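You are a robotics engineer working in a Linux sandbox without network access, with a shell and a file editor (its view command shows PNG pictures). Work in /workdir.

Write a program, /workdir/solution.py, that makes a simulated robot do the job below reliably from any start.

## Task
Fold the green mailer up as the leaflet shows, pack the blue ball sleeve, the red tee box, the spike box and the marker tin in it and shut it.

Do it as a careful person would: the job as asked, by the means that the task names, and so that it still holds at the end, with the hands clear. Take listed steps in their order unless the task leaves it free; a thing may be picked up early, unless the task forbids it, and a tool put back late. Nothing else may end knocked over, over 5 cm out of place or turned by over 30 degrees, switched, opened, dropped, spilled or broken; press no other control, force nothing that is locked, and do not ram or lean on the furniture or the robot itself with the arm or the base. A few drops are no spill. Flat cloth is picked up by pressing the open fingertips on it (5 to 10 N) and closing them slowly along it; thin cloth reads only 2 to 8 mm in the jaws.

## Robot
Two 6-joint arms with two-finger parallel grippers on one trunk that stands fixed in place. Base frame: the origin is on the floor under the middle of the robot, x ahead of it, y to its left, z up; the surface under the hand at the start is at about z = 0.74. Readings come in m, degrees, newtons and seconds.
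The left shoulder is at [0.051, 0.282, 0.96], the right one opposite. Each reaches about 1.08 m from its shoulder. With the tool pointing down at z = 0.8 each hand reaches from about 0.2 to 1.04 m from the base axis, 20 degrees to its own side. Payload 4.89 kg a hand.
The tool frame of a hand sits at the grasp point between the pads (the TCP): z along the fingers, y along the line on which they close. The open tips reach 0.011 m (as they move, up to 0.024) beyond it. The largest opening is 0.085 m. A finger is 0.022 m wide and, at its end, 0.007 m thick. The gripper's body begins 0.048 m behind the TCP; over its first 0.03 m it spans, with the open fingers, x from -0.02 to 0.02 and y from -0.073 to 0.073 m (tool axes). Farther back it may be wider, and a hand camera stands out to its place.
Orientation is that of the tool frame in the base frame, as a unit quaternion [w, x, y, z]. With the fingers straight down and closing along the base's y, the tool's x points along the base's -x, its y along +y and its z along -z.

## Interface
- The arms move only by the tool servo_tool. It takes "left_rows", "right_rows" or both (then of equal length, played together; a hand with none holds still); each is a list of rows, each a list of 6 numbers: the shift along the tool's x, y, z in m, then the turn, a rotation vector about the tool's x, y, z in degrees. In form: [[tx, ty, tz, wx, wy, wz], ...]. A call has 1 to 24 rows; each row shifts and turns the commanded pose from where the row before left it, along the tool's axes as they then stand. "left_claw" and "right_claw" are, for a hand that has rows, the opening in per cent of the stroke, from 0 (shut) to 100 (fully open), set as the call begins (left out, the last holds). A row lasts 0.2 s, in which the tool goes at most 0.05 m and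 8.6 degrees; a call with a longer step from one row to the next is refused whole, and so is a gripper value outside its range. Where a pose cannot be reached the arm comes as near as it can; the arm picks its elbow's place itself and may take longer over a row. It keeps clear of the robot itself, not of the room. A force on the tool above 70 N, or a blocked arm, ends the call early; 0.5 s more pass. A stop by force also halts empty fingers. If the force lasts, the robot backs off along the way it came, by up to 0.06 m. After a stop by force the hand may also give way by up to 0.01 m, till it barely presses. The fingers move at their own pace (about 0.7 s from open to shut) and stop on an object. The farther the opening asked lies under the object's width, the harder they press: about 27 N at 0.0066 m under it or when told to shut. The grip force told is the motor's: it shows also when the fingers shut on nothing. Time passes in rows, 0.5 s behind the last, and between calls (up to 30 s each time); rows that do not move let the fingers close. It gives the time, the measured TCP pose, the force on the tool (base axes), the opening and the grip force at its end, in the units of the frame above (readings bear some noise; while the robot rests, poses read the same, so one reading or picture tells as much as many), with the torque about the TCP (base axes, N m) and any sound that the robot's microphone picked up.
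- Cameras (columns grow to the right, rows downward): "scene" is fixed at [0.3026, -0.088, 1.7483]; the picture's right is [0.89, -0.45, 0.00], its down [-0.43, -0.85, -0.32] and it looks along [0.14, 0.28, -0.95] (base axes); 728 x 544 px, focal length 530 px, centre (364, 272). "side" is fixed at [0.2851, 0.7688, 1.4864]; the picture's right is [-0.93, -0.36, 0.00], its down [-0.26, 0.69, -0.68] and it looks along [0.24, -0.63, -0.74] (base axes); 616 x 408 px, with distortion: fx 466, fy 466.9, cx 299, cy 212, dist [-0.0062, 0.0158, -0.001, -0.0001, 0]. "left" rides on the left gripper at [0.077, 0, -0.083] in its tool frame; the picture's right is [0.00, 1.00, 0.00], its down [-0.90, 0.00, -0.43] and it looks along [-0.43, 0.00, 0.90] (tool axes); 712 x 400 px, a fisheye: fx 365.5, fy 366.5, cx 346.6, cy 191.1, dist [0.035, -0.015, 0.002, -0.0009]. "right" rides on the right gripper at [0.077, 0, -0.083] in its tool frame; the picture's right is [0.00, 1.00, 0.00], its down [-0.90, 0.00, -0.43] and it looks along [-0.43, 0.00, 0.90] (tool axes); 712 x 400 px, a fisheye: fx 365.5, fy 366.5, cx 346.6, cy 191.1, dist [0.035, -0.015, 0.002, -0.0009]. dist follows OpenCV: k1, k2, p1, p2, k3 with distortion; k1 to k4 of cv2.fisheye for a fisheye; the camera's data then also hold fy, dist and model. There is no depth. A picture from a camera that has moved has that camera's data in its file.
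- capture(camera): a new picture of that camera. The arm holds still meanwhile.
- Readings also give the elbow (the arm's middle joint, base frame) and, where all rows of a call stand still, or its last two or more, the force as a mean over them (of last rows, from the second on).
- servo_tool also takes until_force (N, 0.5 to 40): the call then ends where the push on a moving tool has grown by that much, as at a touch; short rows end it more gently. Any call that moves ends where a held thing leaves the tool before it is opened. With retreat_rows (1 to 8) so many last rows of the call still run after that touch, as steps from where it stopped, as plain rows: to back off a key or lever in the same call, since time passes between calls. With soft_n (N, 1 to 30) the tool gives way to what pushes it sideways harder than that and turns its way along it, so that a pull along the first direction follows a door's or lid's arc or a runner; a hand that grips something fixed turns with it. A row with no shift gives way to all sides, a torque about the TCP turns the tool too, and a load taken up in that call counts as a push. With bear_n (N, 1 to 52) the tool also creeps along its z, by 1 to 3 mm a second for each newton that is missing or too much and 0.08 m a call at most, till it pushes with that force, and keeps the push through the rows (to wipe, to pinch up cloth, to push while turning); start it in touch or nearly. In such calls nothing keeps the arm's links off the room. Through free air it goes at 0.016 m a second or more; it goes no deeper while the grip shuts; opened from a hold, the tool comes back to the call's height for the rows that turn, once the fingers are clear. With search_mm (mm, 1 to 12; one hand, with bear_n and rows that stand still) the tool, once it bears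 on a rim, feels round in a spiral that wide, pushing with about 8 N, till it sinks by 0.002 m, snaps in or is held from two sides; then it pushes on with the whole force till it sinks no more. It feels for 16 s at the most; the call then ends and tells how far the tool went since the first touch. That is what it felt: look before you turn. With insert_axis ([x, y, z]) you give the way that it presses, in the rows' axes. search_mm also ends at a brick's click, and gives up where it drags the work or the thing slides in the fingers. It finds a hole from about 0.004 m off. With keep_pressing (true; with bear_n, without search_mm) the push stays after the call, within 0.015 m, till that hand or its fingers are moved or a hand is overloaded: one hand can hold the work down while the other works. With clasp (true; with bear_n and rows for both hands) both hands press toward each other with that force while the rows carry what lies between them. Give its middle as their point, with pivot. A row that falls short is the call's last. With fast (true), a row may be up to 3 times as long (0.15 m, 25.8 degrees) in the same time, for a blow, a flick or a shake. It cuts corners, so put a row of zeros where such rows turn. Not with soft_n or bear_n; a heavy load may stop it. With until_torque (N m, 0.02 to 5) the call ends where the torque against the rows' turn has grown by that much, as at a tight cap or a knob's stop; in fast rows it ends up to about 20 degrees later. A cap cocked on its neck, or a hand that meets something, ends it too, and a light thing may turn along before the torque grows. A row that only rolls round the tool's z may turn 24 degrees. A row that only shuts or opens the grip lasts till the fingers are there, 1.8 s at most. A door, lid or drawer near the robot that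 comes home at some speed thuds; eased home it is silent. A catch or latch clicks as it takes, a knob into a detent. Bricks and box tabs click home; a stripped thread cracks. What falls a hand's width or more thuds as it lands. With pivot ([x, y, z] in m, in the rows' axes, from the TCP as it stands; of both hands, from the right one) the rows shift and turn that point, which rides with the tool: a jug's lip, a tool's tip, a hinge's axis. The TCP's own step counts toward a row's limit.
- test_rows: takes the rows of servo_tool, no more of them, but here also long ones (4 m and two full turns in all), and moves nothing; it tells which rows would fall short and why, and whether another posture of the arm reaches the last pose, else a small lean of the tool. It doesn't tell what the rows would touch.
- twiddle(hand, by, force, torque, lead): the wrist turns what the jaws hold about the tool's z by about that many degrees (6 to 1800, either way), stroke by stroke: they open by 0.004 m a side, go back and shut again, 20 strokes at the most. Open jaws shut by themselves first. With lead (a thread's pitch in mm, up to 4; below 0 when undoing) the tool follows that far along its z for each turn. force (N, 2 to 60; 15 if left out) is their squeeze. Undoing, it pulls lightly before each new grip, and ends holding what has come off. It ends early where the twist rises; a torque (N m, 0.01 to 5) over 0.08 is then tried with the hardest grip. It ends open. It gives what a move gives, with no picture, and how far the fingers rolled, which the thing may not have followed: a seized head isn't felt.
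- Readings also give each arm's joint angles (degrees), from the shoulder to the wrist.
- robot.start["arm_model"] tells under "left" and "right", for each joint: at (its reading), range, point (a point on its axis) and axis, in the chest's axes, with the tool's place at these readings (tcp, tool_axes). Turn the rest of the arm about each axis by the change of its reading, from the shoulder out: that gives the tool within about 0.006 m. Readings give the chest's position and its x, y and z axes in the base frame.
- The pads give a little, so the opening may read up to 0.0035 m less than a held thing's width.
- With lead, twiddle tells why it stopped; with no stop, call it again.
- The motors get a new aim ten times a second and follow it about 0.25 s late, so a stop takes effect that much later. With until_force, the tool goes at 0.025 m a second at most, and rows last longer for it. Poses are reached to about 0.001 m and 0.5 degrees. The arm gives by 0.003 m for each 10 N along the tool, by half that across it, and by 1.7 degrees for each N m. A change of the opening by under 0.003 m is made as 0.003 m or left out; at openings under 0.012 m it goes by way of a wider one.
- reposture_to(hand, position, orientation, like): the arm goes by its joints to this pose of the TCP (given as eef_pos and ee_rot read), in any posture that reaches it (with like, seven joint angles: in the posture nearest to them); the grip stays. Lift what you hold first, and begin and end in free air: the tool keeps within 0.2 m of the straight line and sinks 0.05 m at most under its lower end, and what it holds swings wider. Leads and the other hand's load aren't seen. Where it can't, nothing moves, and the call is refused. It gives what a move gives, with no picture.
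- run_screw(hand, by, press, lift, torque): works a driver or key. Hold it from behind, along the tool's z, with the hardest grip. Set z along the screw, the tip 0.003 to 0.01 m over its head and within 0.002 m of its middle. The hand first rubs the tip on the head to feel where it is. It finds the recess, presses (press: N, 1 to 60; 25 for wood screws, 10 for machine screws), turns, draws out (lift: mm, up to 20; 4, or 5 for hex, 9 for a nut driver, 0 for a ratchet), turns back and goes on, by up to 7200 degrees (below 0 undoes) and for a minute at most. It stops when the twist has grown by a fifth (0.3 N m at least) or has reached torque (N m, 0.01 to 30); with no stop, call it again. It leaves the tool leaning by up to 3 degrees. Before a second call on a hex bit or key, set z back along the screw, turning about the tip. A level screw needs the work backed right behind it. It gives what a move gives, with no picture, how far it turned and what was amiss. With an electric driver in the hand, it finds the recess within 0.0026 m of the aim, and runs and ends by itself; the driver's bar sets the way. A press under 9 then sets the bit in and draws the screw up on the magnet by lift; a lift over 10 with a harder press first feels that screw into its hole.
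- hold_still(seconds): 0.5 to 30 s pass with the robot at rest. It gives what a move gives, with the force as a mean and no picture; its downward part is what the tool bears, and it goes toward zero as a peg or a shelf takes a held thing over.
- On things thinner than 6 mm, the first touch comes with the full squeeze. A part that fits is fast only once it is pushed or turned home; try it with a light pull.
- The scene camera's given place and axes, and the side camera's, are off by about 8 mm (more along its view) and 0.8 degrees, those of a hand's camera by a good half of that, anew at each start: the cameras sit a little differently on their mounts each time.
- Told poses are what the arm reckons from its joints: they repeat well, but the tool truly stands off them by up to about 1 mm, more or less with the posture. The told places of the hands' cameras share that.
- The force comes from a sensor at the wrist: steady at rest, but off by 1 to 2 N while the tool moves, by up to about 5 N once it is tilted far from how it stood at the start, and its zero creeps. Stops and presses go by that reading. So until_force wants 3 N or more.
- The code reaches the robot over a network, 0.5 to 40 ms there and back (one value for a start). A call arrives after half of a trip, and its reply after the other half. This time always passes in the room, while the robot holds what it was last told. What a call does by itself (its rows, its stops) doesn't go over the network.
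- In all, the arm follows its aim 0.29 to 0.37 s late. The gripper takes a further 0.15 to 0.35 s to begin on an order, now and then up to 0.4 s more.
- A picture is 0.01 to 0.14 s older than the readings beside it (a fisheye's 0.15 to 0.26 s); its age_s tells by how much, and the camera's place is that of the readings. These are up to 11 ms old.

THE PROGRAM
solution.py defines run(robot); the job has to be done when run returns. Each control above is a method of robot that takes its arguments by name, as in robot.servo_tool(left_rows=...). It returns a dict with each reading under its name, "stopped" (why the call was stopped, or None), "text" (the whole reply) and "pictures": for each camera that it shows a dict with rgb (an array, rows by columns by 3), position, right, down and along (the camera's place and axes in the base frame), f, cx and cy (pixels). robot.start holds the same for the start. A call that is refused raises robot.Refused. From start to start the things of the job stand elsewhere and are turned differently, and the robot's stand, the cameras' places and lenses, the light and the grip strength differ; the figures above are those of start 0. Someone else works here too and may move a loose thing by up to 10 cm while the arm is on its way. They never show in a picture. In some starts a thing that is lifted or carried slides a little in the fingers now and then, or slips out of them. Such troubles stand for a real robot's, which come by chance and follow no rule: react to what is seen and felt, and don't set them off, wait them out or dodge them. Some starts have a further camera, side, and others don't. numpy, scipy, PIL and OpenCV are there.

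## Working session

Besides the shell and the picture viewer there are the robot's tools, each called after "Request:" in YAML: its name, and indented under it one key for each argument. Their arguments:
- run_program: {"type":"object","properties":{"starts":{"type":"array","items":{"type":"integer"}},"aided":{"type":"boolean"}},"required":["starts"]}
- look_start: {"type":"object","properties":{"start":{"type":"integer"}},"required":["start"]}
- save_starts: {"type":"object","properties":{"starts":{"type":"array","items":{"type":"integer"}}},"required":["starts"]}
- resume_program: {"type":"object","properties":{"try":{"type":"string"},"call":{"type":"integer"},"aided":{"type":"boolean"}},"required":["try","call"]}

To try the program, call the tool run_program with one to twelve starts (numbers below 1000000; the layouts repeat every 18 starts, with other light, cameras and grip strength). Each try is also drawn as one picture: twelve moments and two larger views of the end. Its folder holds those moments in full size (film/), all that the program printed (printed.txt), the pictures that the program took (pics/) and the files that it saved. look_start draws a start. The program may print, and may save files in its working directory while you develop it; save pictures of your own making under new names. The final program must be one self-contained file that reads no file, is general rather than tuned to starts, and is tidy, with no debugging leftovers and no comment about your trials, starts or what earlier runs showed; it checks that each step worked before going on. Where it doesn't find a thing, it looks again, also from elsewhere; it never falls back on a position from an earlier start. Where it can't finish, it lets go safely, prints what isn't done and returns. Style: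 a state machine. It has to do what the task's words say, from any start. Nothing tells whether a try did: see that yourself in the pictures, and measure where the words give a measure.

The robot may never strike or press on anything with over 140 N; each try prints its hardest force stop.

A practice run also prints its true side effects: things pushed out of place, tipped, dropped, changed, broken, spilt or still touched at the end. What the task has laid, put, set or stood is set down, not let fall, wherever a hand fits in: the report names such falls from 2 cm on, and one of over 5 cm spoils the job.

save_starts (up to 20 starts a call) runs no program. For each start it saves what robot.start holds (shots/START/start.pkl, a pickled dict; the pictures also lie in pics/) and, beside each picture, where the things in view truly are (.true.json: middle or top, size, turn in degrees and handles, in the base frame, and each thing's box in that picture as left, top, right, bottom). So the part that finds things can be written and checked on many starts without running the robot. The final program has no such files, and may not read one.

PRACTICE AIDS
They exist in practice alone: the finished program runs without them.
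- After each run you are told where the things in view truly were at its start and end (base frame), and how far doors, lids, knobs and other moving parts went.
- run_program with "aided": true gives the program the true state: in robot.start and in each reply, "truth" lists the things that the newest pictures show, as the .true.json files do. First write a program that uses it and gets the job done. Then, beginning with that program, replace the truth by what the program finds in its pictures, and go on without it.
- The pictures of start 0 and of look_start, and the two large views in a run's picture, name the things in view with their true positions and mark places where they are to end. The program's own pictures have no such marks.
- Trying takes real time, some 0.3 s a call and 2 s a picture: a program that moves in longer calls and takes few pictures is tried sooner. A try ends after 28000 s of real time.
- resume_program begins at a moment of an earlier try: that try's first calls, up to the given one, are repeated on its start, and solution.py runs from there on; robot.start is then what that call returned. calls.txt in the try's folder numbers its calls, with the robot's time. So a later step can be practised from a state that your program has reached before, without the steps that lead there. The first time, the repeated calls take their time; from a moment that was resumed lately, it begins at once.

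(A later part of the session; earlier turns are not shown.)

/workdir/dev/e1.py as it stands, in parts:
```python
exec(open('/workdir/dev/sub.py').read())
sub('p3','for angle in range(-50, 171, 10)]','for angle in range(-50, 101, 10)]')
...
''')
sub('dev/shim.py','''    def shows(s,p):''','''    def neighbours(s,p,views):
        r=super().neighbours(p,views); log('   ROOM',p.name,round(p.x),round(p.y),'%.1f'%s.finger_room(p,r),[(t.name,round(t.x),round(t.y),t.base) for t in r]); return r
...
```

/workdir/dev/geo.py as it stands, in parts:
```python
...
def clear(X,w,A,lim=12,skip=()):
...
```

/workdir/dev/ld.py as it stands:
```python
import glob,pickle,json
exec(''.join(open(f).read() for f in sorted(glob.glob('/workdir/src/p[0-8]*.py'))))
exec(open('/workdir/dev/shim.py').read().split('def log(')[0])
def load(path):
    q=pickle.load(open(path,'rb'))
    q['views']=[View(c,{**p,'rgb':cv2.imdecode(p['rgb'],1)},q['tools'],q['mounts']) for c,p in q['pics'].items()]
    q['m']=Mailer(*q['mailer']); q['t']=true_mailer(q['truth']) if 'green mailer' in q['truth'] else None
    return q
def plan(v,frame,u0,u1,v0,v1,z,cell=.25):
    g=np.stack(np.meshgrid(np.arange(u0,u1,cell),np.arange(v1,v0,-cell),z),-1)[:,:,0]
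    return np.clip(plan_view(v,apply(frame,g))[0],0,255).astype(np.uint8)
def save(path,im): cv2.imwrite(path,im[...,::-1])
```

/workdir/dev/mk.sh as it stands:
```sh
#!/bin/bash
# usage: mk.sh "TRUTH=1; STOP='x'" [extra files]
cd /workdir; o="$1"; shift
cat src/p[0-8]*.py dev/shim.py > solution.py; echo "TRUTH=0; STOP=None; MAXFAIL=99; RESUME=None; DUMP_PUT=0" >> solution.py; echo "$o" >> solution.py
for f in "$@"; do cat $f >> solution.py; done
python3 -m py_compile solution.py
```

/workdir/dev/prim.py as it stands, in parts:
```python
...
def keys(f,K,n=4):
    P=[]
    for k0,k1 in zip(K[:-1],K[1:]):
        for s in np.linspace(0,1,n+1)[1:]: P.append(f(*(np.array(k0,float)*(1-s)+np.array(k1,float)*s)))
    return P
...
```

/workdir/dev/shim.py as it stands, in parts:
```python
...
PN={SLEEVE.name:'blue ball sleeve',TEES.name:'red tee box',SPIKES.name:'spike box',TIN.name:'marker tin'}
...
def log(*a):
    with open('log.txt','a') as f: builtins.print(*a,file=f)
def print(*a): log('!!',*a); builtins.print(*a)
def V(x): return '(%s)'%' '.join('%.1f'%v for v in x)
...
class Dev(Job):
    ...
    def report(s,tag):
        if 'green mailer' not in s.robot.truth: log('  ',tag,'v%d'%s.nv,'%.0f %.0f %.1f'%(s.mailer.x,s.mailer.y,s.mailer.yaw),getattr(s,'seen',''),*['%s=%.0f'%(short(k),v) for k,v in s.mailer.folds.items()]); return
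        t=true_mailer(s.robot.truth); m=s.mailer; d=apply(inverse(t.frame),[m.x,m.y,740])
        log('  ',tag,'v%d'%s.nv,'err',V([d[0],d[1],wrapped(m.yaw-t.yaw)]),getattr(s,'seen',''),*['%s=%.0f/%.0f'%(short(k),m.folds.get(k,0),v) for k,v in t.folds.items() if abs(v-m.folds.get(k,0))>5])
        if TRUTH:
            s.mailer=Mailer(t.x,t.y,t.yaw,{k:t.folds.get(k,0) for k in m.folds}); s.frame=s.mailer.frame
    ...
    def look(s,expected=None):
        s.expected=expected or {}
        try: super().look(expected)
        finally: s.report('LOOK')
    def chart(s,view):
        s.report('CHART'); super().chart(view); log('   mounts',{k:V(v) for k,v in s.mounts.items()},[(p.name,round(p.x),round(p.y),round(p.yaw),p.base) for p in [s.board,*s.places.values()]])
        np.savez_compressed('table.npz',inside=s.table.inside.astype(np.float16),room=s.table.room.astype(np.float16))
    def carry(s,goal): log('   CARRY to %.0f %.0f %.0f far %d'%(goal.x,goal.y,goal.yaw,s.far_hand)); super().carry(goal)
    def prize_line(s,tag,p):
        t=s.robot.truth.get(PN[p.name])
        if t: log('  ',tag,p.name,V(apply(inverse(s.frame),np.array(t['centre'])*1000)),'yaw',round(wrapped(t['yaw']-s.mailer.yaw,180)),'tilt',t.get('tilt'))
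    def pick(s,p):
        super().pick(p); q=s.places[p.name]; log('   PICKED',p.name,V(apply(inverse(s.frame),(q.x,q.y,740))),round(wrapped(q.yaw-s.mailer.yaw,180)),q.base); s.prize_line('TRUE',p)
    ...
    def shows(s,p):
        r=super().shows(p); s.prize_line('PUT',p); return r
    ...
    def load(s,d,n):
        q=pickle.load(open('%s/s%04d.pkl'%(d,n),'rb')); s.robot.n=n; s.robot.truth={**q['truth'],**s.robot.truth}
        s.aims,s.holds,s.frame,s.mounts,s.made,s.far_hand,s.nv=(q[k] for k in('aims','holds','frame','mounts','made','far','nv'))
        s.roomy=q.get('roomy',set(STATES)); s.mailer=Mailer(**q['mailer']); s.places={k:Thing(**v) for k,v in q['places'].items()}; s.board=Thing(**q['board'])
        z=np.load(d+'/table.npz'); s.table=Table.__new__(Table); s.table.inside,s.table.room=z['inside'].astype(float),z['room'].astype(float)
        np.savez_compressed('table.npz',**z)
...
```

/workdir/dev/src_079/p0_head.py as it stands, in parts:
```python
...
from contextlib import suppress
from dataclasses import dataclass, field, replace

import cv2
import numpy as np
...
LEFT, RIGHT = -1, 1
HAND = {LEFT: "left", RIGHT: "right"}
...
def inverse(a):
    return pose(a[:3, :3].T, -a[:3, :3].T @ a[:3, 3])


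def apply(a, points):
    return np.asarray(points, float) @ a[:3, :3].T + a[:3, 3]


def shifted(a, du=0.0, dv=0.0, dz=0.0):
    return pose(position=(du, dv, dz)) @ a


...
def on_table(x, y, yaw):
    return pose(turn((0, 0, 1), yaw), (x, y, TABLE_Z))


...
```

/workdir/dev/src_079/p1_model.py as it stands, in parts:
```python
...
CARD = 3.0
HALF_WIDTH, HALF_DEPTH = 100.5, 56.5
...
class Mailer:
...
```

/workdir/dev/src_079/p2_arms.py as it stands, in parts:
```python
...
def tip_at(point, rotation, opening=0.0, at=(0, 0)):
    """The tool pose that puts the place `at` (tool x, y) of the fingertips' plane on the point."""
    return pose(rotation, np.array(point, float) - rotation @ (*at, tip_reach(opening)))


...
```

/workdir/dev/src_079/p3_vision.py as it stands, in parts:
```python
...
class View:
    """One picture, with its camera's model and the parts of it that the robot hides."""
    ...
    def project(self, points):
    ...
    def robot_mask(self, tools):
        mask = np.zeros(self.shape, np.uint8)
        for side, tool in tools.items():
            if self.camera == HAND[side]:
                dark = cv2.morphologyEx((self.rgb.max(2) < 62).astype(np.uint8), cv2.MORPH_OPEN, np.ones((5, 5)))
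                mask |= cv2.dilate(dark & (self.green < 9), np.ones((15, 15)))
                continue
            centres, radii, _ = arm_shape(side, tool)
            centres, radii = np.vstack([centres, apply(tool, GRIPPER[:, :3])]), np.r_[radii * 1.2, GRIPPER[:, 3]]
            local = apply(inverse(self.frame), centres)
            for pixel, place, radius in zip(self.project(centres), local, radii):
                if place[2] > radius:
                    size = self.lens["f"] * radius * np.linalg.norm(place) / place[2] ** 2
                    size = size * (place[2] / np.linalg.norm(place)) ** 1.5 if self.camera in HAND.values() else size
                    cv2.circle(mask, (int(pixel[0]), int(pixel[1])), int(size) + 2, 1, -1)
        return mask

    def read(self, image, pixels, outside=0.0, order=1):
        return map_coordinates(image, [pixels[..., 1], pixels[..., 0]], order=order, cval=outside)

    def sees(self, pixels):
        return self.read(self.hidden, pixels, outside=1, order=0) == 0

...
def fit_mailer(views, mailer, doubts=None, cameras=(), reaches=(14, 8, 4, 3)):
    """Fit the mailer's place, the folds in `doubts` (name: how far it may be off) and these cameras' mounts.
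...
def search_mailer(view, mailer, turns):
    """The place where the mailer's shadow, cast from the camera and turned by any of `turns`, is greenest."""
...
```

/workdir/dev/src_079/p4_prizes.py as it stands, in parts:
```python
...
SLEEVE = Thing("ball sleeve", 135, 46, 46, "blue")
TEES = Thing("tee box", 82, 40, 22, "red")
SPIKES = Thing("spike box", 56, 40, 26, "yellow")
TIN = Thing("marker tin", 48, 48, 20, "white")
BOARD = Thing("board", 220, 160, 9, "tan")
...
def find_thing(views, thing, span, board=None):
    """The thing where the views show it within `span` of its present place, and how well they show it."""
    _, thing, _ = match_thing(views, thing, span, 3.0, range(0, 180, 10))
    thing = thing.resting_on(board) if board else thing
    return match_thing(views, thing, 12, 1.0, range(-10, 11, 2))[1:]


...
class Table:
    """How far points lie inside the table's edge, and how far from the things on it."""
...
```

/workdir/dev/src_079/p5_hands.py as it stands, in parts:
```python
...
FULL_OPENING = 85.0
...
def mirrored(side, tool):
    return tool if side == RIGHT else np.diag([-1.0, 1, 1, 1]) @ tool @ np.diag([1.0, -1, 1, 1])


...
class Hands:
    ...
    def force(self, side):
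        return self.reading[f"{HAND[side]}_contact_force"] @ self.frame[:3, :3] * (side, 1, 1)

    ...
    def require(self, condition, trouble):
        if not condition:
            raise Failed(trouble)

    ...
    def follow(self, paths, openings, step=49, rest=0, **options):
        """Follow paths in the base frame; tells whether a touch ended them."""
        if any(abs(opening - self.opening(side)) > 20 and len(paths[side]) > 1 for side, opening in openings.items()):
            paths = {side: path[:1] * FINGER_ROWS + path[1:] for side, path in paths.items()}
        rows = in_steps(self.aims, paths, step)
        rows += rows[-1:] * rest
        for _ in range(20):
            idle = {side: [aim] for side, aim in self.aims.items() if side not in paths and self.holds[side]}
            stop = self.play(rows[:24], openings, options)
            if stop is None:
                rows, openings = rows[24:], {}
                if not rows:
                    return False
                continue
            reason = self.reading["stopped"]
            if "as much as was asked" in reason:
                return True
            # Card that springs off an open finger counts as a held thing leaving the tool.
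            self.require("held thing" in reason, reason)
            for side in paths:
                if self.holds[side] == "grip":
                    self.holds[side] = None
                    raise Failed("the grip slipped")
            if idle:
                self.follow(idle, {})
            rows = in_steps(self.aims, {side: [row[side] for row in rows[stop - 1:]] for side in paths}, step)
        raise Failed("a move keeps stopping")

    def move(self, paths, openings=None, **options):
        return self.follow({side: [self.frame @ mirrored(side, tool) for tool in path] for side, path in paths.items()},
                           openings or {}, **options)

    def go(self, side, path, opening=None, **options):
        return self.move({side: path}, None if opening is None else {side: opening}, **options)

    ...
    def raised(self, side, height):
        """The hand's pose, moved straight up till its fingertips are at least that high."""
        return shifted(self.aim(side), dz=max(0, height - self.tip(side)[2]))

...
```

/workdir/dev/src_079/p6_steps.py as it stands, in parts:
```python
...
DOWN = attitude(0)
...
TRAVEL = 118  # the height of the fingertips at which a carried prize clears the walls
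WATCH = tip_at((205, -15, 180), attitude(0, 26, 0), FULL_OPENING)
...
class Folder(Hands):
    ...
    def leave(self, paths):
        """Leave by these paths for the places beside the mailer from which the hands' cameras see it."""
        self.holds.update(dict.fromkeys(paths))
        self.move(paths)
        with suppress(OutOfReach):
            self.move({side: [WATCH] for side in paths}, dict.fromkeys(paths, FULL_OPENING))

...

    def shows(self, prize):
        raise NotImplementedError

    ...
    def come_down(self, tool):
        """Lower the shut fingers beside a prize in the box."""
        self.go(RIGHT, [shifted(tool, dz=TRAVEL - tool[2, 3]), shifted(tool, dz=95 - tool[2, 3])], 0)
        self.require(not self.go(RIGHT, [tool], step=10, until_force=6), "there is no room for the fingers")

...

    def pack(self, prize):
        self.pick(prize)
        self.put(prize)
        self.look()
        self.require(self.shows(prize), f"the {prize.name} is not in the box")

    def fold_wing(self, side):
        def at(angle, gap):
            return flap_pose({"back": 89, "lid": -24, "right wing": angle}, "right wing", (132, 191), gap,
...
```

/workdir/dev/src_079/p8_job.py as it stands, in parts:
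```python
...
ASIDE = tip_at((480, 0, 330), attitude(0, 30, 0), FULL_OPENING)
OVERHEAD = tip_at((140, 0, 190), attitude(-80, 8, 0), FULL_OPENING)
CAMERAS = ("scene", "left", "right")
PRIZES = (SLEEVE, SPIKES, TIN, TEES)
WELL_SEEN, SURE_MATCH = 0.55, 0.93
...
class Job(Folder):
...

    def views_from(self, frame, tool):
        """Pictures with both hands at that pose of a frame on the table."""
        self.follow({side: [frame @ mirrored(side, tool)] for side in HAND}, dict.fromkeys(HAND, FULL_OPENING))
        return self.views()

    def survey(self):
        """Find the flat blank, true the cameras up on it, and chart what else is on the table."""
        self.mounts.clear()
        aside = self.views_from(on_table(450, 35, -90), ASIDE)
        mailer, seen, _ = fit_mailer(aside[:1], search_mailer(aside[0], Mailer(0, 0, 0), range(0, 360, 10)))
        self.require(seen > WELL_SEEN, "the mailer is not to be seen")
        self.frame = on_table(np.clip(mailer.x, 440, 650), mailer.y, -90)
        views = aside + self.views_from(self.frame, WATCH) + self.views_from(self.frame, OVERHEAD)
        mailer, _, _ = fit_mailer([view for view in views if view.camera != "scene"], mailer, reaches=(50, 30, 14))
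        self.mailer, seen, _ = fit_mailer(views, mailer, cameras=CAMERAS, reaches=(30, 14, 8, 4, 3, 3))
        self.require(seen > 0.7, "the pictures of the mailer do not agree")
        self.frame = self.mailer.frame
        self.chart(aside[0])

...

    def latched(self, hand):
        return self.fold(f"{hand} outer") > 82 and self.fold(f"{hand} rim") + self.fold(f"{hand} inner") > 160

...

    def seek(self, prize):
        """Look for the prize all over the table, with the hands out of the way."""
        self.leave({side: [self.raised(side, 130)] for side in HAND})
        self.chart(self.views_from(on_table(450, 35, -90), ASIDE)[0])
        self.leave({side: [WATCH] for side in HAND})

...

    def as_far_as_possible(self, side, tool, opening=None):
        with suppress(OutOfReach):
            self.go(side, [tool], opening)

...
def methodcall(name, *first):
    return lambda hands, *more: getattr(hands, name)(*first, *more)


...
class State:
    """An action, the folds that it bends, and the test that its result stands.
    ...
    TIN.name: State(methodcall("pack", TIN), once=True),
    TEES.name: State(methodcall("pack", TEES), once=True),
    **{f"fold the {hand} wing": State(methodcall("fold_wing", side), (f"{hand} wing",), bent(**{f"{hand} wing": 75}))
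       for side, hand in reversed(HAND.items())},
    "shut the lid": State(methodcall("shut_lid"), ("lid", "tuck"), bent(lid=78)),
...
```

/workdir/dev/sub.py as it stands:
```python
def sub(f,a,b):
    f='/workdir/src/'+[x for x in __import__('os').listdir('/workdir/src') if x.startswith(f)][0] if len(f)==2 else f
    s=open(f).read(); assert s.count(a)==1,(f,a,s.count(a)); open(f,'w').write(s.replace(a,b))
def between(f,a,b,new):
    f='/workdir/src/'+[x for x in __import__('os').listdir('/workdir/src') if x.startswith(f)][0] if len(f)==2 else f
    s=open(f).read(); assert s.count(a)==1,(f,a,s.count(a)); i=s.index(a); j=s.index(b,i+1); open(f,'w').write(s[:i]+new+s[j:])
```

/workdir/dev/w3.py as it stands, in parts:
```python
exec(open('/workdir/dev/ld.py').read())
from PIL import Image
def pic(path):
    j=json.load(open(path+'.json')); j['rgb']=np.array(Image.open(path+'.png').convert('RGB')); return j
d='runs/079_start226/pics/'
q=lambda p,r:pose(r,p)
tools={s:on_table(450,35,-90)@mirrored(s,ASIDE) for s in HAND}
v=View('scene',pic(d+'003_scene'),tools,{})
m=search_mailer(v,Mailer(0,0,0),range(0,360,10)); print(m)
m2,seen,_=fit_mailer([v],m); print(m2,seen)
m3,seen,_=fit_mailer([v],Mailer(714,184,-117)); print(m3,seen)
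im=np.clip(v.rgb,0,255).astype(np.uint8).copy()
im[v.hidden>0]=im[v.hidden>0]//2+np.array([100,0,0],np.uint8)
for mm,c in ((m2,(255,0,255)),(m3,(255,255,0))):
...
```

View /workdir/dev/o.png

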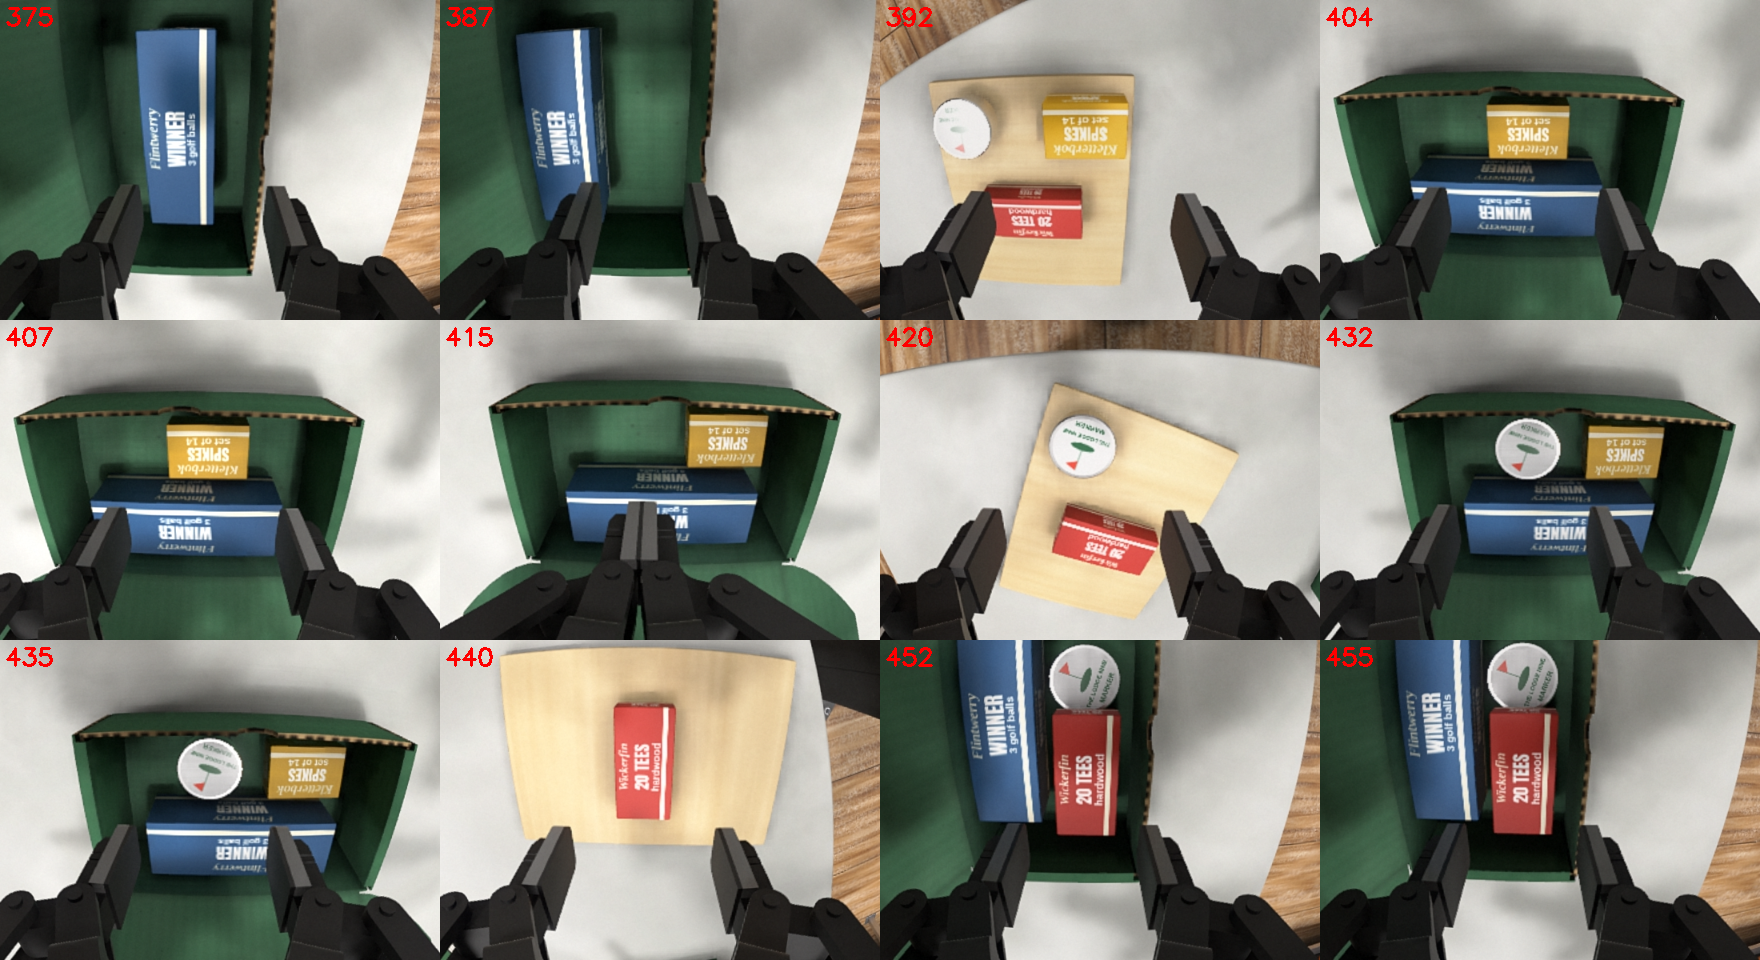

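```bash
cd /workdir; ls runs/079_start233/film; python3 - <<'E'
import glob,cv2,numpy as np
d='/workdir/runs/079_start233/pics/'
rows=[]
for n in (450,471,488,506):
    s=cv2.imread(d+'%d_scene.png'%n); l=cv2.imread(d+'%d_left.png'%(n+1)); r=cv2.imread(d+'%d_right.png'%(n+2))
    import json; j=json.load(open(d+'%d_scene.json'%n)); p=np.array([.518,.322,.8])-j['position']; z=p@j['along']; u=int(j['cx']+j['f']*(p@j['right'])/z); v=int(j['cy']+j['f']*(p@j['down'])/z)
    c=cv2.resize(s[max(v-80,0):v+80,max(u-80,0):u+80],(330,330),interpolation=cv2.INTER_CUBIC)
    rows.append(np.hstack([c,l[20:350,150:560],r[20:350,150:560]]))
cv2.imwrite('/workdir/dev/o.png',np.vstack(rows))
E
```

```text
00_0s.png
01_33s.png
02_98s.png
03_158s.png
04_274s.png
05_349s.png
06_441s.png
07_528s.png
08_597s.png
09_642s.png
10_762s.png
11_777s.png
```

View /workdir/dev/o.png

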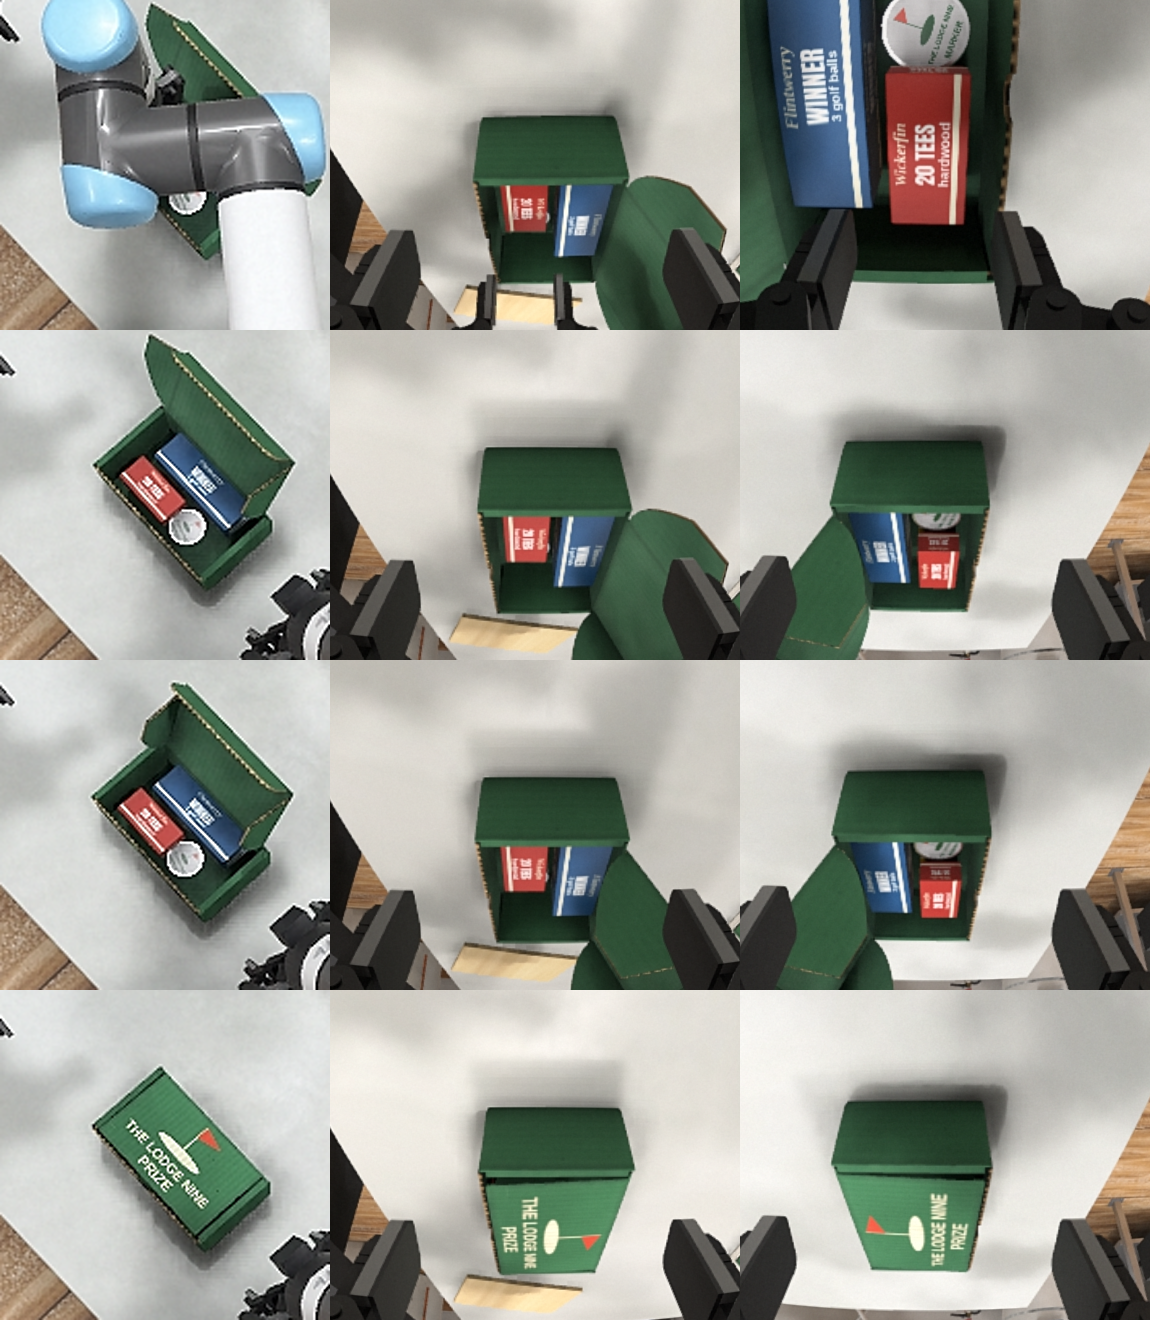

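```bash
cd /workdir; grep -l "latch the right wall: stopped" runs/0[5-7]*/log.txt | tail; f=$(grep -l "latch the right wall: stopped" runs/0[5-7]*/log.txt | tail -1); grep -B22 -A3 "latch the right wall: stopped" $f | cut -c1-170; echo; grep -A22 "===== latch the right wall" runs/077_start211/log.txt | cut -c1-170; grep -n "^CARD" src/p1*.py
```

```text
runs/057_start13/log.txt
runs/065_start128/log.txt
   LOOK v18 err (2.0 0.6 0.2) seen 0.97 Rbaea=112/92
===== crease the right wall #215 t332
#216 t334 crease_wall R(265.1 -8.1 29.5) F(0.5 0.3 0.1) w0.0 | -2 -1 1 y0 t0 (l18)
#217 t337 crease_wall R(177.7 -7.9 82.4) F(1.8 0.5 0.1) w0.0 Rou=22 Rri=13 Rin=56 | -2 -1 1 y0 t0 (l17)
#218 t341 crease_wall R(67.0 -7.3 95.8) F(0.9 0.3 1.5) w0.0 Rou=84 Rin=62 | -2 -1 1 y0 t0 (l17)
#219 t343 crease_wall R(192.8 -8.1 89.5) F(0.2 -0.1 0.4) w0.0 Rou=42 Rri=1 Rin=32 | -2 -1 1 y0 t0 (l17)
#220 t347 crease_wall R(92.5 -7.8 73.0) F(0.2 0.5 10.3) w0.0 Rou=90 Rri=57 Rin=53 | -2 -1 1 y0 t0 (l17)
#221 t348 crease_wall R(92.3 -7.7 70.7) F(0.0 0.3 11.5) w0.0 Rri=75 Rin=42 | -2 -1 1 y0 t0 (l17)
#222 t349 crease_wall R(92.3 -7.6 68.7) F(0.6 0.2 12.0) w0.0 Rri=93 Rin=34 | -2 -1 1 y0 t0 (l17)
#224 t353 crease_wall R(179.5 -8.1 77.2) F(0.1 -0.3 0.0) w0.0 Rfrea=89 Rou=49 Rri=52 | -2 -1 1 y0 t0 (l17)
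#225 t354 crease_wall R(199.4 -7.9 129.5) F(0.7 -0.4 -0.1) w0.0 | -2 -1 1 y0 t0 (l17)
   LOOK v19 err (2.2 0.7 0.1) seen 0.91 Rbaea=112/90 Rri=59/52
===== latch the right wall #229 t355
#230 t361 latch_wall R(147.6 -0.2 73.9) F(0.0 -0.1 -0.8) w64.0 Rbaea=90 | -2 -1 1 y0 t0 (l17)
#231 t363 latch_wall R(79.7 0.4 50.3) F(2.0 0.4 0.5) w64.0 Rou=81 Rri=61 Rin=38 | -2 -1 1 y0 t0 (l17)
#232 t364 latch_wall R(80.4 0.3 42.6) F(0.4 -0.1 -0.2) w54.3 Rri=74 Rin=43 | -2 -1 1 y0 t0 (l17)
#233 t367 latch_wall R(82.8 -0.2 35.6) F(-1.0 -0.4 0.2) w45.2 Rou=87 Rri=81 Rin=50 | -2 -1 1 y0 t0 (l17)
#234 t368 latch_wall R(84.5 0.4 29.2) F(-0.8 0.5 0.4) w38.4 Rri=84 Rin=61 | -2 -1 1 y0 t0 (l17)
#235 t370 latch_wall R(87.4 0.2 22.7) F(-0.5 -0.3 1.6) w31.6 Rou=89 Rri=92 Rin=63 | -2 -1 1 y0 t0 (l17)
#236 t371 latch_wall R(89.4 0.0 21.1) F(-2.7 1.7 2.6) w25.2 Rri=97 | -1 -1 1 y0 t0 (l17)
#237 t372 latch_wall R(93.0 -0.1 21.8) F(0.3 -1.7 8.1) w19.6 Rri=82 Rin=86 | 1 -0 1 y0 t0 (l17)
#238 t373 latch_wall R(95.7 0.3 21.1) F(1.6 1.1 0.1) w9.6 Rri=76 Rin=104 | -3 -0 1 y0 t0 (l4) stopped in row 2 (left hand): the force on the tool passed its limit at 70 N
!! latch the right wall: stopped in row 2 (left hand): the force on the tool passed its limit at 70 N (the readings are from after the stop); the commanded pose is now th
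===== RECOVER latch the right wall
#239 t375 as_far_as_possible R(95.2 -1.1 59.6) F(-9.6 0.5 -15.5) w16.4 Lou=11 Rri=71 Rin=108 | 6 -0 21 y-1 t11 (l30)
#240 t376 as_far_as_possible R(94.4 -1.0 169.9) F(0.6 0.0 -0.4) w13.7 fr=86 Lbaea=68 Lfrea=83 | 51 -1 1 y1 t0 stopped in row 5 (left hand): the force on the tool passed i

===== latch the right wall #220 t363
#221 t369 latch_wall R(148.3 -0.7 75.4) F(0.7 1.5 0.0) w64.4 | -1 1 1 y0 t0 (l21)
#222 t371 latch_wall R(79.2 -0.3 51.3) F(2.4 1.2 1.3) w64.7 Rou=83 Rri=58 Rin=40 | -1 1 1 y0 t0 (l21)
#223 t373 latch_wall R(80.5 0.2 42.6) F(2.0 1.7 -0.4) w52.3 Rri=70 Rin=48 | -1 1 1 y0 t0 (l20)
#224 t374 latch_wall R(81.1 0.2 35.4) F(-0.5 1.8 1.0) w46.4 Rou=86 Rri=76 Rin=54 | -1 1 1 y0 t0 (l20)
#225 t375 latch_wall R(83.0 -0.5 26.2) F(-0.7 1.2 1.6) w40.6 Rou=88 Rri=84 Rin=60 | -1 1 1 y0 t0 (l20)
#226 t377 latch_wall R(85.4 0.1 17.8) F(-0.9 1.0 0.5) w34.7 Rri=90 Rin=65 | -1 1 1 y0 t0 (l21)
#227 t378 latch_wall R(87.7 0.0 12.5) F(-4.2 2.3 2.2) w27.3 Rri=96 | -1 1 1 y0 t0 (l20)
#228 t380 squeeze_wall R(92.4 -0.4 13.1) F(0.4 -0.5 6.7) w21.1 Rri=81 Rin=88 | 1 0 1 y0 t0 (l20)
#229 t383 squeeze_wall R(95.5 -0.0 11.4) F(-0.0 0.6 0.4) w14.4 Rri=71 Rin=104 | 1 0 1 y0 t0 (l3) stopped in row 3 (right hand): the held thing left the tool; the commande
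#230 t384 squeeze_wall L(39.2 -0.7 4.7) F(1.4 1.6 22.0) w0.0 | 1 0 1 y0 t0
#231 t384 squeeze_wall R(95.5 -0.2 11.5) F(-0.9 0.2 0.0) w14.4 | 1 0 1 y0 t0 (l23)
#232 t386 squeeze_wall R(98.0 -0.2 12.7) F(1.1 -1.7 -4.8) w9.4 Rou=90 Rin=111 | 1 0 2 y0 t0 (l23)
#233 t388 release R(98.3 -0.5 11.9) F(-0.0 0.4 0.2) w12.5 | 1 0 1 y0 t0 (l22)
#234 t390 squeeze_wall R(97.6 25.0 15.8) F(1.1 0.1 -0.2) w12.5 | 1 0 1 y0 t0 (l22)
#235 t392 squeeze_wall R(96.5 24.7 12.9) F(4.0 -1.3 16.5) w12.9 Rri=69 | 1 0 1 y0 t0 (l22)
#236 t394 squeeze_wall R(98.4 24.4 12.7) F(9.7 -1.3 18.2) w9.4 Rri=72 Rin=108 | 1 0 1 y0 t0 (l22)
#237 t396 release R(98.1 24.7 12.7) F(0.5 1.0 1.3) w15.6 Rri=77 Rin=102 | 1 0 1 y0 t0 (l22)
#238 t398 squeeze_wall R(96.8 -0.1 82.1) F(0.4 0.4 -0.1) w15.6 | 1 0 1 y0 t0 (l21)
#239 t399 press R(95.7 -0.1 70.9) F(0.2 -0.7 9.6) w0.0 Rri=85 Rin=94 | 1 0 1 y0 t0 (l22) heard: click, click
#240 t401 press R(95.5 0.0 69.5) F(4.8 -3.5 29.2) w0.0 Rri=94 Rin=86 | 1 0 1 y0 t0 (l21)
#241 t402 leave R(96.2 -0.2 101.0) F(0.1 0.4 -0.2) w0.0 L(38.2 -2.0 106.3) F(0.6 0.9 -0.5) w0.0 | 1 0 1 y0 t0 stopped in row 3 (right hand): the held thing left the tool;
#242 t403 leave R(97.1 -0.0 109.8) F(-0.0 0.5 0.3) w0.0 L(38.1 -2.1 108.8) F(0.4 0.4 0.1) w0.0 | 1 0 1 y0 t0
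3:CARD = 3.0
```

```bash
cd /workdir; cat > dev/e2.py <<'E'
exec(open('/workdir/dev/sub.py').read())
# 1 mask
between('p3','            for pixel, place, radius in zip(self.project(centres), local, radii):','        return mask\n\n    def read','''            fisheye = self.lens.get("model") == "fisheye"
            for pixel, place, radius in zip(self.project(centres), local, radii):
                ahead = place[2] / np.linalg.norm(place)
                if place[2] > radius and (fisheye or ahead > 0.5):
                    size = self.lens["f"] * radius / place[2] * (ahead ** 0.5 if fisheye else 1 / ahead)
                    cv2.circle(mask, (int(pixel[0]), int(pixel[1])), int(size) + 2, 1, -1)
''')
# 2 lookouts
sub('p0','from dataclasses import dataclass, field, replace\n','from dataclasses import dataclass, field, replace\nfrom itertools import chain\n')
sub('p8','''OVERHEAD = tip_at(''','''ABOVE = tip_at((300, 0, 330), DOWN, FULL_OPENING)
OVERHEAD = tip_at(''')
between('p8','    def survey(self):','    def latched(self, hand):','''    def lookouts(self, tool, distances):
        """One view of the table after another, with the hands at that pose so far from the robot."""
        for distance in distances:
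            views = self.views_from(on_table(distance, 35, -90), tool)
            yield from views if tool is ABOVE else views[:1]

    def survey(self):
        """Find the flat blank, true the cameras up on it, and chart what else is on the table."""
        self.mounts.clear()
        aside = self.views_from(on_table(450, 35, -90), ASIDE)
        for view in chain(aside[:1], self.lookouts(ABOVE, (420, 640))):
            mailer, seen, _ = fit_mailer([view], search_mailer(view, Mailer(0, 0, 0), range(0, 360, 10)))
            if seen > WELL_SEEN:
                break
        self.require(seen > WELL_SEEN, "the mailer is not to be seen")
        self.frame = on_table(np.clip(mailer.x, 440, 650), mailer.y, -90)
        views = aside + self.views_from(self.frame, WATCH) + self.views_from(self.frame, OVERHEAD)
        mailer, _, _ = fit_mailer([view for view in views if view.camera != "scene"], mailer, reaches=(50, 30, 14))
        self.mailer, seen, _ = fit_mailer(views, mailer, cameras=CAMERAS, reaches=(30, 14, 8, 4, 3, 3))
        self.require(seen > 0.7, "the pictures of the mailer do not agree")
        self.frame = self.mailer.frame
        found = any(self.find_prizes(view, PRIZES) for view in chain(aside[:1], self.lookouts(ABOVE, (420, 640))))
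        self.require(found, "no prize is to be seen")
        self.table = Table(aside[0], self.mailer, [self.board, *self.places.values()])

    def outside(self, prize):
        u, v, _ = apply(inverse(self.frame), (prize.x, prize.y, 0))
        return abs(u) > HALF_WIDTH or abs(v) > HALF_DEPTH

    def find_prizes(self, view, prizes):
        """Note the places of those prizes that the view shows outside the box; tells whether it shows any."""
        found = [find_thing([view], replace(prize, x=600, y=0), 500) for prize in prizes]
        found = [prize for prize, match in found if match > SURE_MATCH and self.outside(prize)]
        if found and self.board is None:
            x, y = np.median([(prize.x, prize.y) for prize in found], axis=0)
            self.board, _ = find_thing([view], replace(BOARD, x=x, y=y), 120)
        self.places.update({prize.name: find_thing([view], prize, 12, self.board)[0] for prize in found})
        return bool(found)

''')
between('p8','    def seek(self, prize):','    def shows(self, prize):','''    def seek(self, prize, views):
        """Look for the prize all over the table; tells whether one of the views shows it."""
        high = {side: [shifted(WATCH, dz=150)] for side in HAND}
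        self.leave({side: [self.raised(side, 130)] for side in HAND})
        self.move(high)
        found = any(self.find_prizes(view, [prize]) for view in views)
        self.leave(high)
        return found

''')
between('p8','    def pack(self, prize):','    def as_far_as_possible','''    def pack(self, prize):
        if prize.name not in self.places and not self.seek(prize, self.lookouts(ASIDE, [450])):
            if self.shows(prize):
                return
            self.require(self.seek(prize, self.lookouts(ABOVE, (420, 640))), f"the {prize.name} is not to be seen")
        super().pack(prize)

''')
# 3 tees
sub('p6','''    def pack(self, prize):
        self.pick(prize)''','''    def push_tees(self):
        """Drag the tee box back by its top, out of the tuck flap's way."""
        top = tip_at((-42, -20, CARD + SPIKES.height + TEES.height), DOWN)
        self.come_down(shifted(top, dz=12))
        self.go(RIGHT, [shifted(top, dz=-3), shifted(top, dv=10, dz=-3)], step=3)
        self.go(RIGHT, [self.raised(RIGHT, TRAVEL)])
        self.look()

    def pack(self, prize):
        self.pick(prize)''')
sub('p6','"""Lower the shut fingers beside a prize in the box."""','"""Lower the shut fingers into the box."""')
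sub('p8','''    TEES.name: State(methodcall("pack", TEES), once=True),
''','''    TEES.name: State(methodcall("pack", TEES), once=True),
    "push the tee box back": State(methodcall("push_tees"), once=True),
''')
# 4 jolt
sub('p5','        for _ in range(20):\n            idle','        for attempt in range(20):\n            idle')
sub('p5','''            # Card that springs off an open finger counts as a held thing leaving the tool.
            self.require("held thing" in reason, reason)
''','''            # Card that springs off an open finger counts as a held thing leaving the tool,
            # and its jolt can pass for an overload of the hand that holds the mailer down.
            jolt = attempt == 0 and any(f"({HAND[side]} hand)" in reason and self.holds[side] == "inside"
                                        and np.linalg.norm(self.force(side)) < 30 for side in idle)
            self.require(jolt or "held thing" in reason, reason)
''')
# shim
between('dev/shim.py','    def chart(s,view):','    def carry(s,goal)','''    def survey(s):
        super().survey(); s.report('CHART'); log('   mounts',{k:V(v) for k,v in s.mounts.items()},[(p.name,round(p.x),round(p.y),round(p.yaw),p.base) for p in [s.board,*s.places.values()]])
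        np.savez_compressed('table.npz',inside=s.table.inside.astype(np.float16),room=s.table.room.astype(np.float16))
    def push_tees(s):
        super().push_tees(); s.prize_line('NUDGED',TEES); s.prize_line('NUDGED',SPIKES)
''')
E
python3 dev/e2.py; sed -n '/def robot_mask/,/return mask/p' src/p3*.py; cat src/p7*.py; python3 dev/w3.py
```

```text
    def robot_mask(self, tools):
        mask = np.zeros(self.shape, np.uint8)
        for side, tool in tools.items():
            if self.camera == HAND[side]:
                dark = cv2.morphologyEx((self.rgb.max(2) < 62).astype(np.uint8), cv2.MORPH_OPEN, np.ones((5, 5)))
                mask |= cv2.dilate(dark & (self.green < 9), np.ones((15, 15)))
                continue
            centres, radii, _ = arm_shape(side, tool)
            centres, radii = np.vstack([centres, apply(tool, GRIPPER[:, :3])]), np.r_[radii * 1.2, GRIPPER[:, 3]]
            local = apply(inverse(self.frame), centres)
            fisheye = self.lens.get("model") == "fisheye"
            for pixel, place, radius in zip(self.project(centres), local, radii):
                ahead = place[2] / np.linalg.norm(place)
                if place[2] > radius and (fisheye or ahead > 0.5):
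                    size = self.lens["f"] * radius / place[2] * (ahead ** 0.5 if fisheye else 1 / ahead)
                    cv2.circle(mask, (int(pixel[0]), int(pixel[1])), int(size) + 2, 1, -1)
        return mask
# ------------------------------------------------------------------ where on the table to work

class Rehearsal(Folder):
    """Goes through steps without the robot and collects the poses that they ask of the hands."""

    def __init__(self, actions, folds, far_hand=LEFT):
        self.mailer, self.frame, self.reading = Mailer(0, 0, 0, dict(folds)), np.eye(4), {"t": 0}
        self.aims = {side: mirrored(side, WATCH) for side in HAND}
        self.holds, self.far_hand, self.kept = dict.fromkeys(HAND), far_hand, []
        for action in actions:
            action(self)
        self.poses = {side: np.array([aims[side] for aims in self.kept]) for side in HAND}

    def play(self, rows, openings, options):
        if not self.kept:
            self.kept.append({**self.aims, **rows[-1]})
            rows = rows[-1:]
        for row in rows:
            self.aims = {**self.aims, **row}
            wrists = [apply(aims[side], (60, 0, -250)) for side in HAND for aims in (self.aims, self.kept[-1])]
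            if max(np.linalg.norm(np.diff(wrists, axis=0)[::2], axis=1)) > (12 if row is rows[-1] else 45):
                self.kept.append(self.aims)

    def look(self, expected=None):
        self.mailer.folds.update(expected or {})

    def tools(self):
        return self.aims

    def opening(self, side):
        return 0.0

    def force(self, side):
        return np.zeros(3)

    def ignore(self, *arguments):
        pass

    require = wait = carry = pick = shows = ignore


def hand_margins(table, frame, poses):
    """The least spare reach, gap between the arms and gap to things on the table over these poses."""
    tools = {side: frame @ poses[side] for side in HAND}
    (left, radii, left_spare), (right, _, right_spare) = (arm_shape(side, tools[side]) for side in (LEFT, RIGHT))
    squares = (left ** 2).sum(-1)[:, :, None] + (right ** 2).sum(-1)[:, None] - 2 * left @ right.transpose(0, 2, 1)
    gaps = np.sqrt(squares.min(0)) - radii[:, None] - radii
    apart = min(gaps[IN_HAND:].min(), gaps[:, IN_HAND:].min())
    both = np.concatenate(list(tools.values()))
    spheres = HAND_SPHERES[:, :3] @ both[:, :3, :3].transpose(0, 2, 1) + both[:, None, :3, 3]
    return min(left_spare.min(), right_spare.min()), apart, (table.clearance(spheres) - HAND_SPHERES[:, 3]).min()


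def shortfall(margins, wanted):
    """A cost that grows slowly as margins fall below those wanted, and fast once they are used up."""
    return float((np.maximum(0, np.subtract(wanted, margins)) ** 2 + 10 * np.minimum(0, margins) ** 2).sum())


def best_place(table, mailer, work, carrying, extra):
    """The place where the rehearsed work fits best: (cost there, cost of staying, mailer there).

    `carrying` is the rehearsal of how the hands take hold of the mailer to slide it,
    and `extra` is how much more room than usual the arms want.
    """
    card = np.vstack([apply(frame, EDGES[name][0][::3]) for name, frame in panel_frames(mailer.folds).items()])
    pressed = [(u, v, 0) for u, v in rectangle(-200, 200, -45, 45)]
    here = min(5, table.clearance(apply(mailer.frame, card)).min())

    def cost(step):
        frame = mailer.changed(("x", "y", "yaw"), step).frame
        total = shortfall([*hand_margins(table, frame, work.poses), table.clearance(apply(frame, card)).min(),
                           table.support(apply(frame, pressed)).min()], [20 + extra, 12 + extra, 25, 22, 15])
        if any(step):
            frames = [blend(mailer.frame, frame, share) for share in (0, 0.25, 0.5, 0.75, 1)]
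            margins = np.min([hand_margins(table, between, carrying.poses) for between in frames[::2]], axis=0)
            passing = min(table.clearance(apply(between, card)).min() for between in frames) - here
            total += 60 + shortfall([*margins, passing], [5, 0, 8, 0])
        return total + 0.004 * (step[0] ** 2 + step[1] ** 2) + 0.04 * step[2] ** 2

    steps = [(x, y, wrapped(yaw - mailer.yaw))
             for x in range(-120, 121, 60) for y in range(-120, 121, 60) for yaw in (-135, -112, -90)]
    simplex = np.vstack([np.zeros(3), np.diag([25, 25, 8])])
    found = min((minimize(cost, start, method="Nelder-Mead", options={"initial_simplex": start + simplex, "maxfev": 70})
                 for start in sorted(steps, key=cost)[:2]), key=lambda result: result.fun)
    return found.fun, cost((0, 0, 0)), mailer.changed(("x", "y", "yaw"), found.x)


Mailer(x=np.float64(716.0), y=np.float64(188.0), yaw=-120.0, folds={})
Mailer(x=np.float64(713.8540445063687), y=np.float64(182.10581747101818), yaw=np.float64(-116.98161388708809), folds={}) 0.9855491329479769
Mailer(x=np.float64(713.8538325545375), y=np.float64(182.1054575409092), yaw=np.float64(-116.98143417775879), folds={}) 0.9855491329479769
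```

```bash
cd /workdir; cat > dev/e3.py <<'E'
exec(open('/workdir/dev/sub.py').read())
between('p8','    def views_from(self, frame, tool):','    def survey(self):','''    def views_from(self, frame, tool, cameras=CAMERAS):
        """Pictures with both hands at that pose of a frame on the table."""
        self.follow({side: [frame @ mirrored(side, tool)] for side in HAND}, dict.fromkeys(HAND, FULL_OPENING))
        return self.views(cameras)

    def search(self, lookouts):
        """One view of the table after another; the hands move on only when another is wanted."""
        for distance, tool, cameras in lookouts:
            yield from self.views_from(on_table(distance, 35, -90), tool, cameras)

''')
sub('p8','''PRIZES = (SLEEVE''','''FROM_ASIDE = [(450, ASIDE, ("scene",))]
FROM_ABOVE = [(420, ABOVE, CAMERAS), (640, ABOVE, CAMERAS)]
PRIZES = (SLEEVE''')
sub('p8','for view in chain(aside[:1], self.lookouts(ABOVE, (420, 640))):','for view in chain(aside[:1], self.search(FROM_ABOVE)):')
sub('p8','chain(aside[:1], self.lookouts(ABOVE, (420, 640))))','chain(aside[:1], self.search(FROM_ABOVE)))')
sub('p8','def seek(self, prize, views):','def seek(self, prize, lookouts):')
sub('p8','tells whether one of the views shows it.','tells whether it is seen from one of the lookouts.')
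sub('p8','[prize]) for view in views)','[prize]) for view in self.search(lookouts))')
sub('p8','self.lookouts(ASIDE, [450])','FROM_ASIDE')
sub('p8','self.lookouts(ABOVE, (420, 640))','FROM_ABOVE')
E
python3 dev/e3.py; ls shots | tr '\n' ' '; cat > dev/w4.py <<'E'
exec(open('/workdir/dev/ld.py').read())
from PIL import Image
tools={s:on_table(450,35,-90)@mirrored(s,ASIDE) for s in HAND}
seen=set(); out=[]
for f in sorted(glob.glob('runs/*/pics/000_scene.json')+glob.glob('shots/*/pics/000_scene.json')):
    j=json.load(open(f)); key=tuple(j['position'])
    if key in seen: continue
    seen.add(key); j['rgb']=np.array(Image.open(f[:-5]+'.png').convert('RGB'))
    v=View('scene',j,tools,{})
    g=np.stack(np.meshgrid(np.arange(280,900,20),np.arange(-330,450,20),740),-1).reshape(-1,3)
    px=v.project(g); ins=(px>0).all(1)&(px[:,0]<v.shape[1]-1)&(px[:,1]<v.shape[0]-1)
    out.append((round(1-v.sees(px)[ins].mean(),2),round(1-ins.mean(),2),f[:22],key))
print(len(out)); [print(o) for o in sorted(out)[-8:]]
E
python3 dev/w4.py
cat > dev/x3.py <<'E'

def HOOK(job):
    global search_mailer
    real=search_mailer
    def blind(view,m,turns):
        r=real(view,m,turns) if view.camera!='scene' else Mailer(40,-700,0)
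        log('   SEARCH',view.camera,round(r.x),round(r.y),round(r.yaw),'%.2f'%fit_mailer([view],r)[1]); return r
    search_mailer=blind
    fp=job.find_prizes
    def find(view,prizes):
        if view.camera=='scene': return False
        for p in prizes:
            q,match=find_thing([view],replace(p,x=600,y=0),500); t=job.robot.truth[PN[p.name]]['centre']
            log('   FIND',view.camera,p.name,'%.2f'%match,'off %.0f'%np.hypot(q.x-1000*t[0],q.y-1000*t[1]))
        return fp(view,prizes)
    job.find_prizes=find
    job.survey(); log(job.places.keys())
    for v in job.search(FROM_ABOVE):
        if v.camera!='scene': find(v,PRIZES); blind(v,Mailer(0,0,0),range(0,360,10))
    job.places.pop(TIN.name,None); log(job.seek(TIN,FROM_ABOVE))
    raise Quit
E
dev/mk.sh "MAXFAIL=4" dev/x3.py
```

```text
0 1 10 11 12 13 14 15 16 17 2 3 4 5 6 7 8 9 82
(np.float64(0.01), np.float64(0.0), 'runs/079_start229/pics', (0.1994, 0.0975, 1.8097))
(np.float64(0.02), np.float64(0.0), 'runs/061_start109/pics', (0.2161, 0.1814, 1.7955))
(np.float64(0.02), np.float64(0.0), 'runs/070_start201/pics', (0.2269, 0.2597, 1.7541))
(np.float64(0.03), np.float64(0.0), 'runs/046_start15/pics/', (0.0595, 0.0165, 2.1548))
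(np.float64(0.03), np.float64(0.0), 'shots/11/pics/000_scen', (0.1985, 0.193, 1.7802))
(np.float64(0.04), np.float64(0.0), 'runs/075_start213/pics', (0.0185, 0.0176, 2.169))
(np.float64(0.04), np.float64(0.0), 'runs/079_start230/pics', (0.0115, -0.1319, 2.049))
(np.float64(0.05), np.float64(0.0), 'runs/079_start216/pics', (0.117, 0.1943, 2.0934))
```

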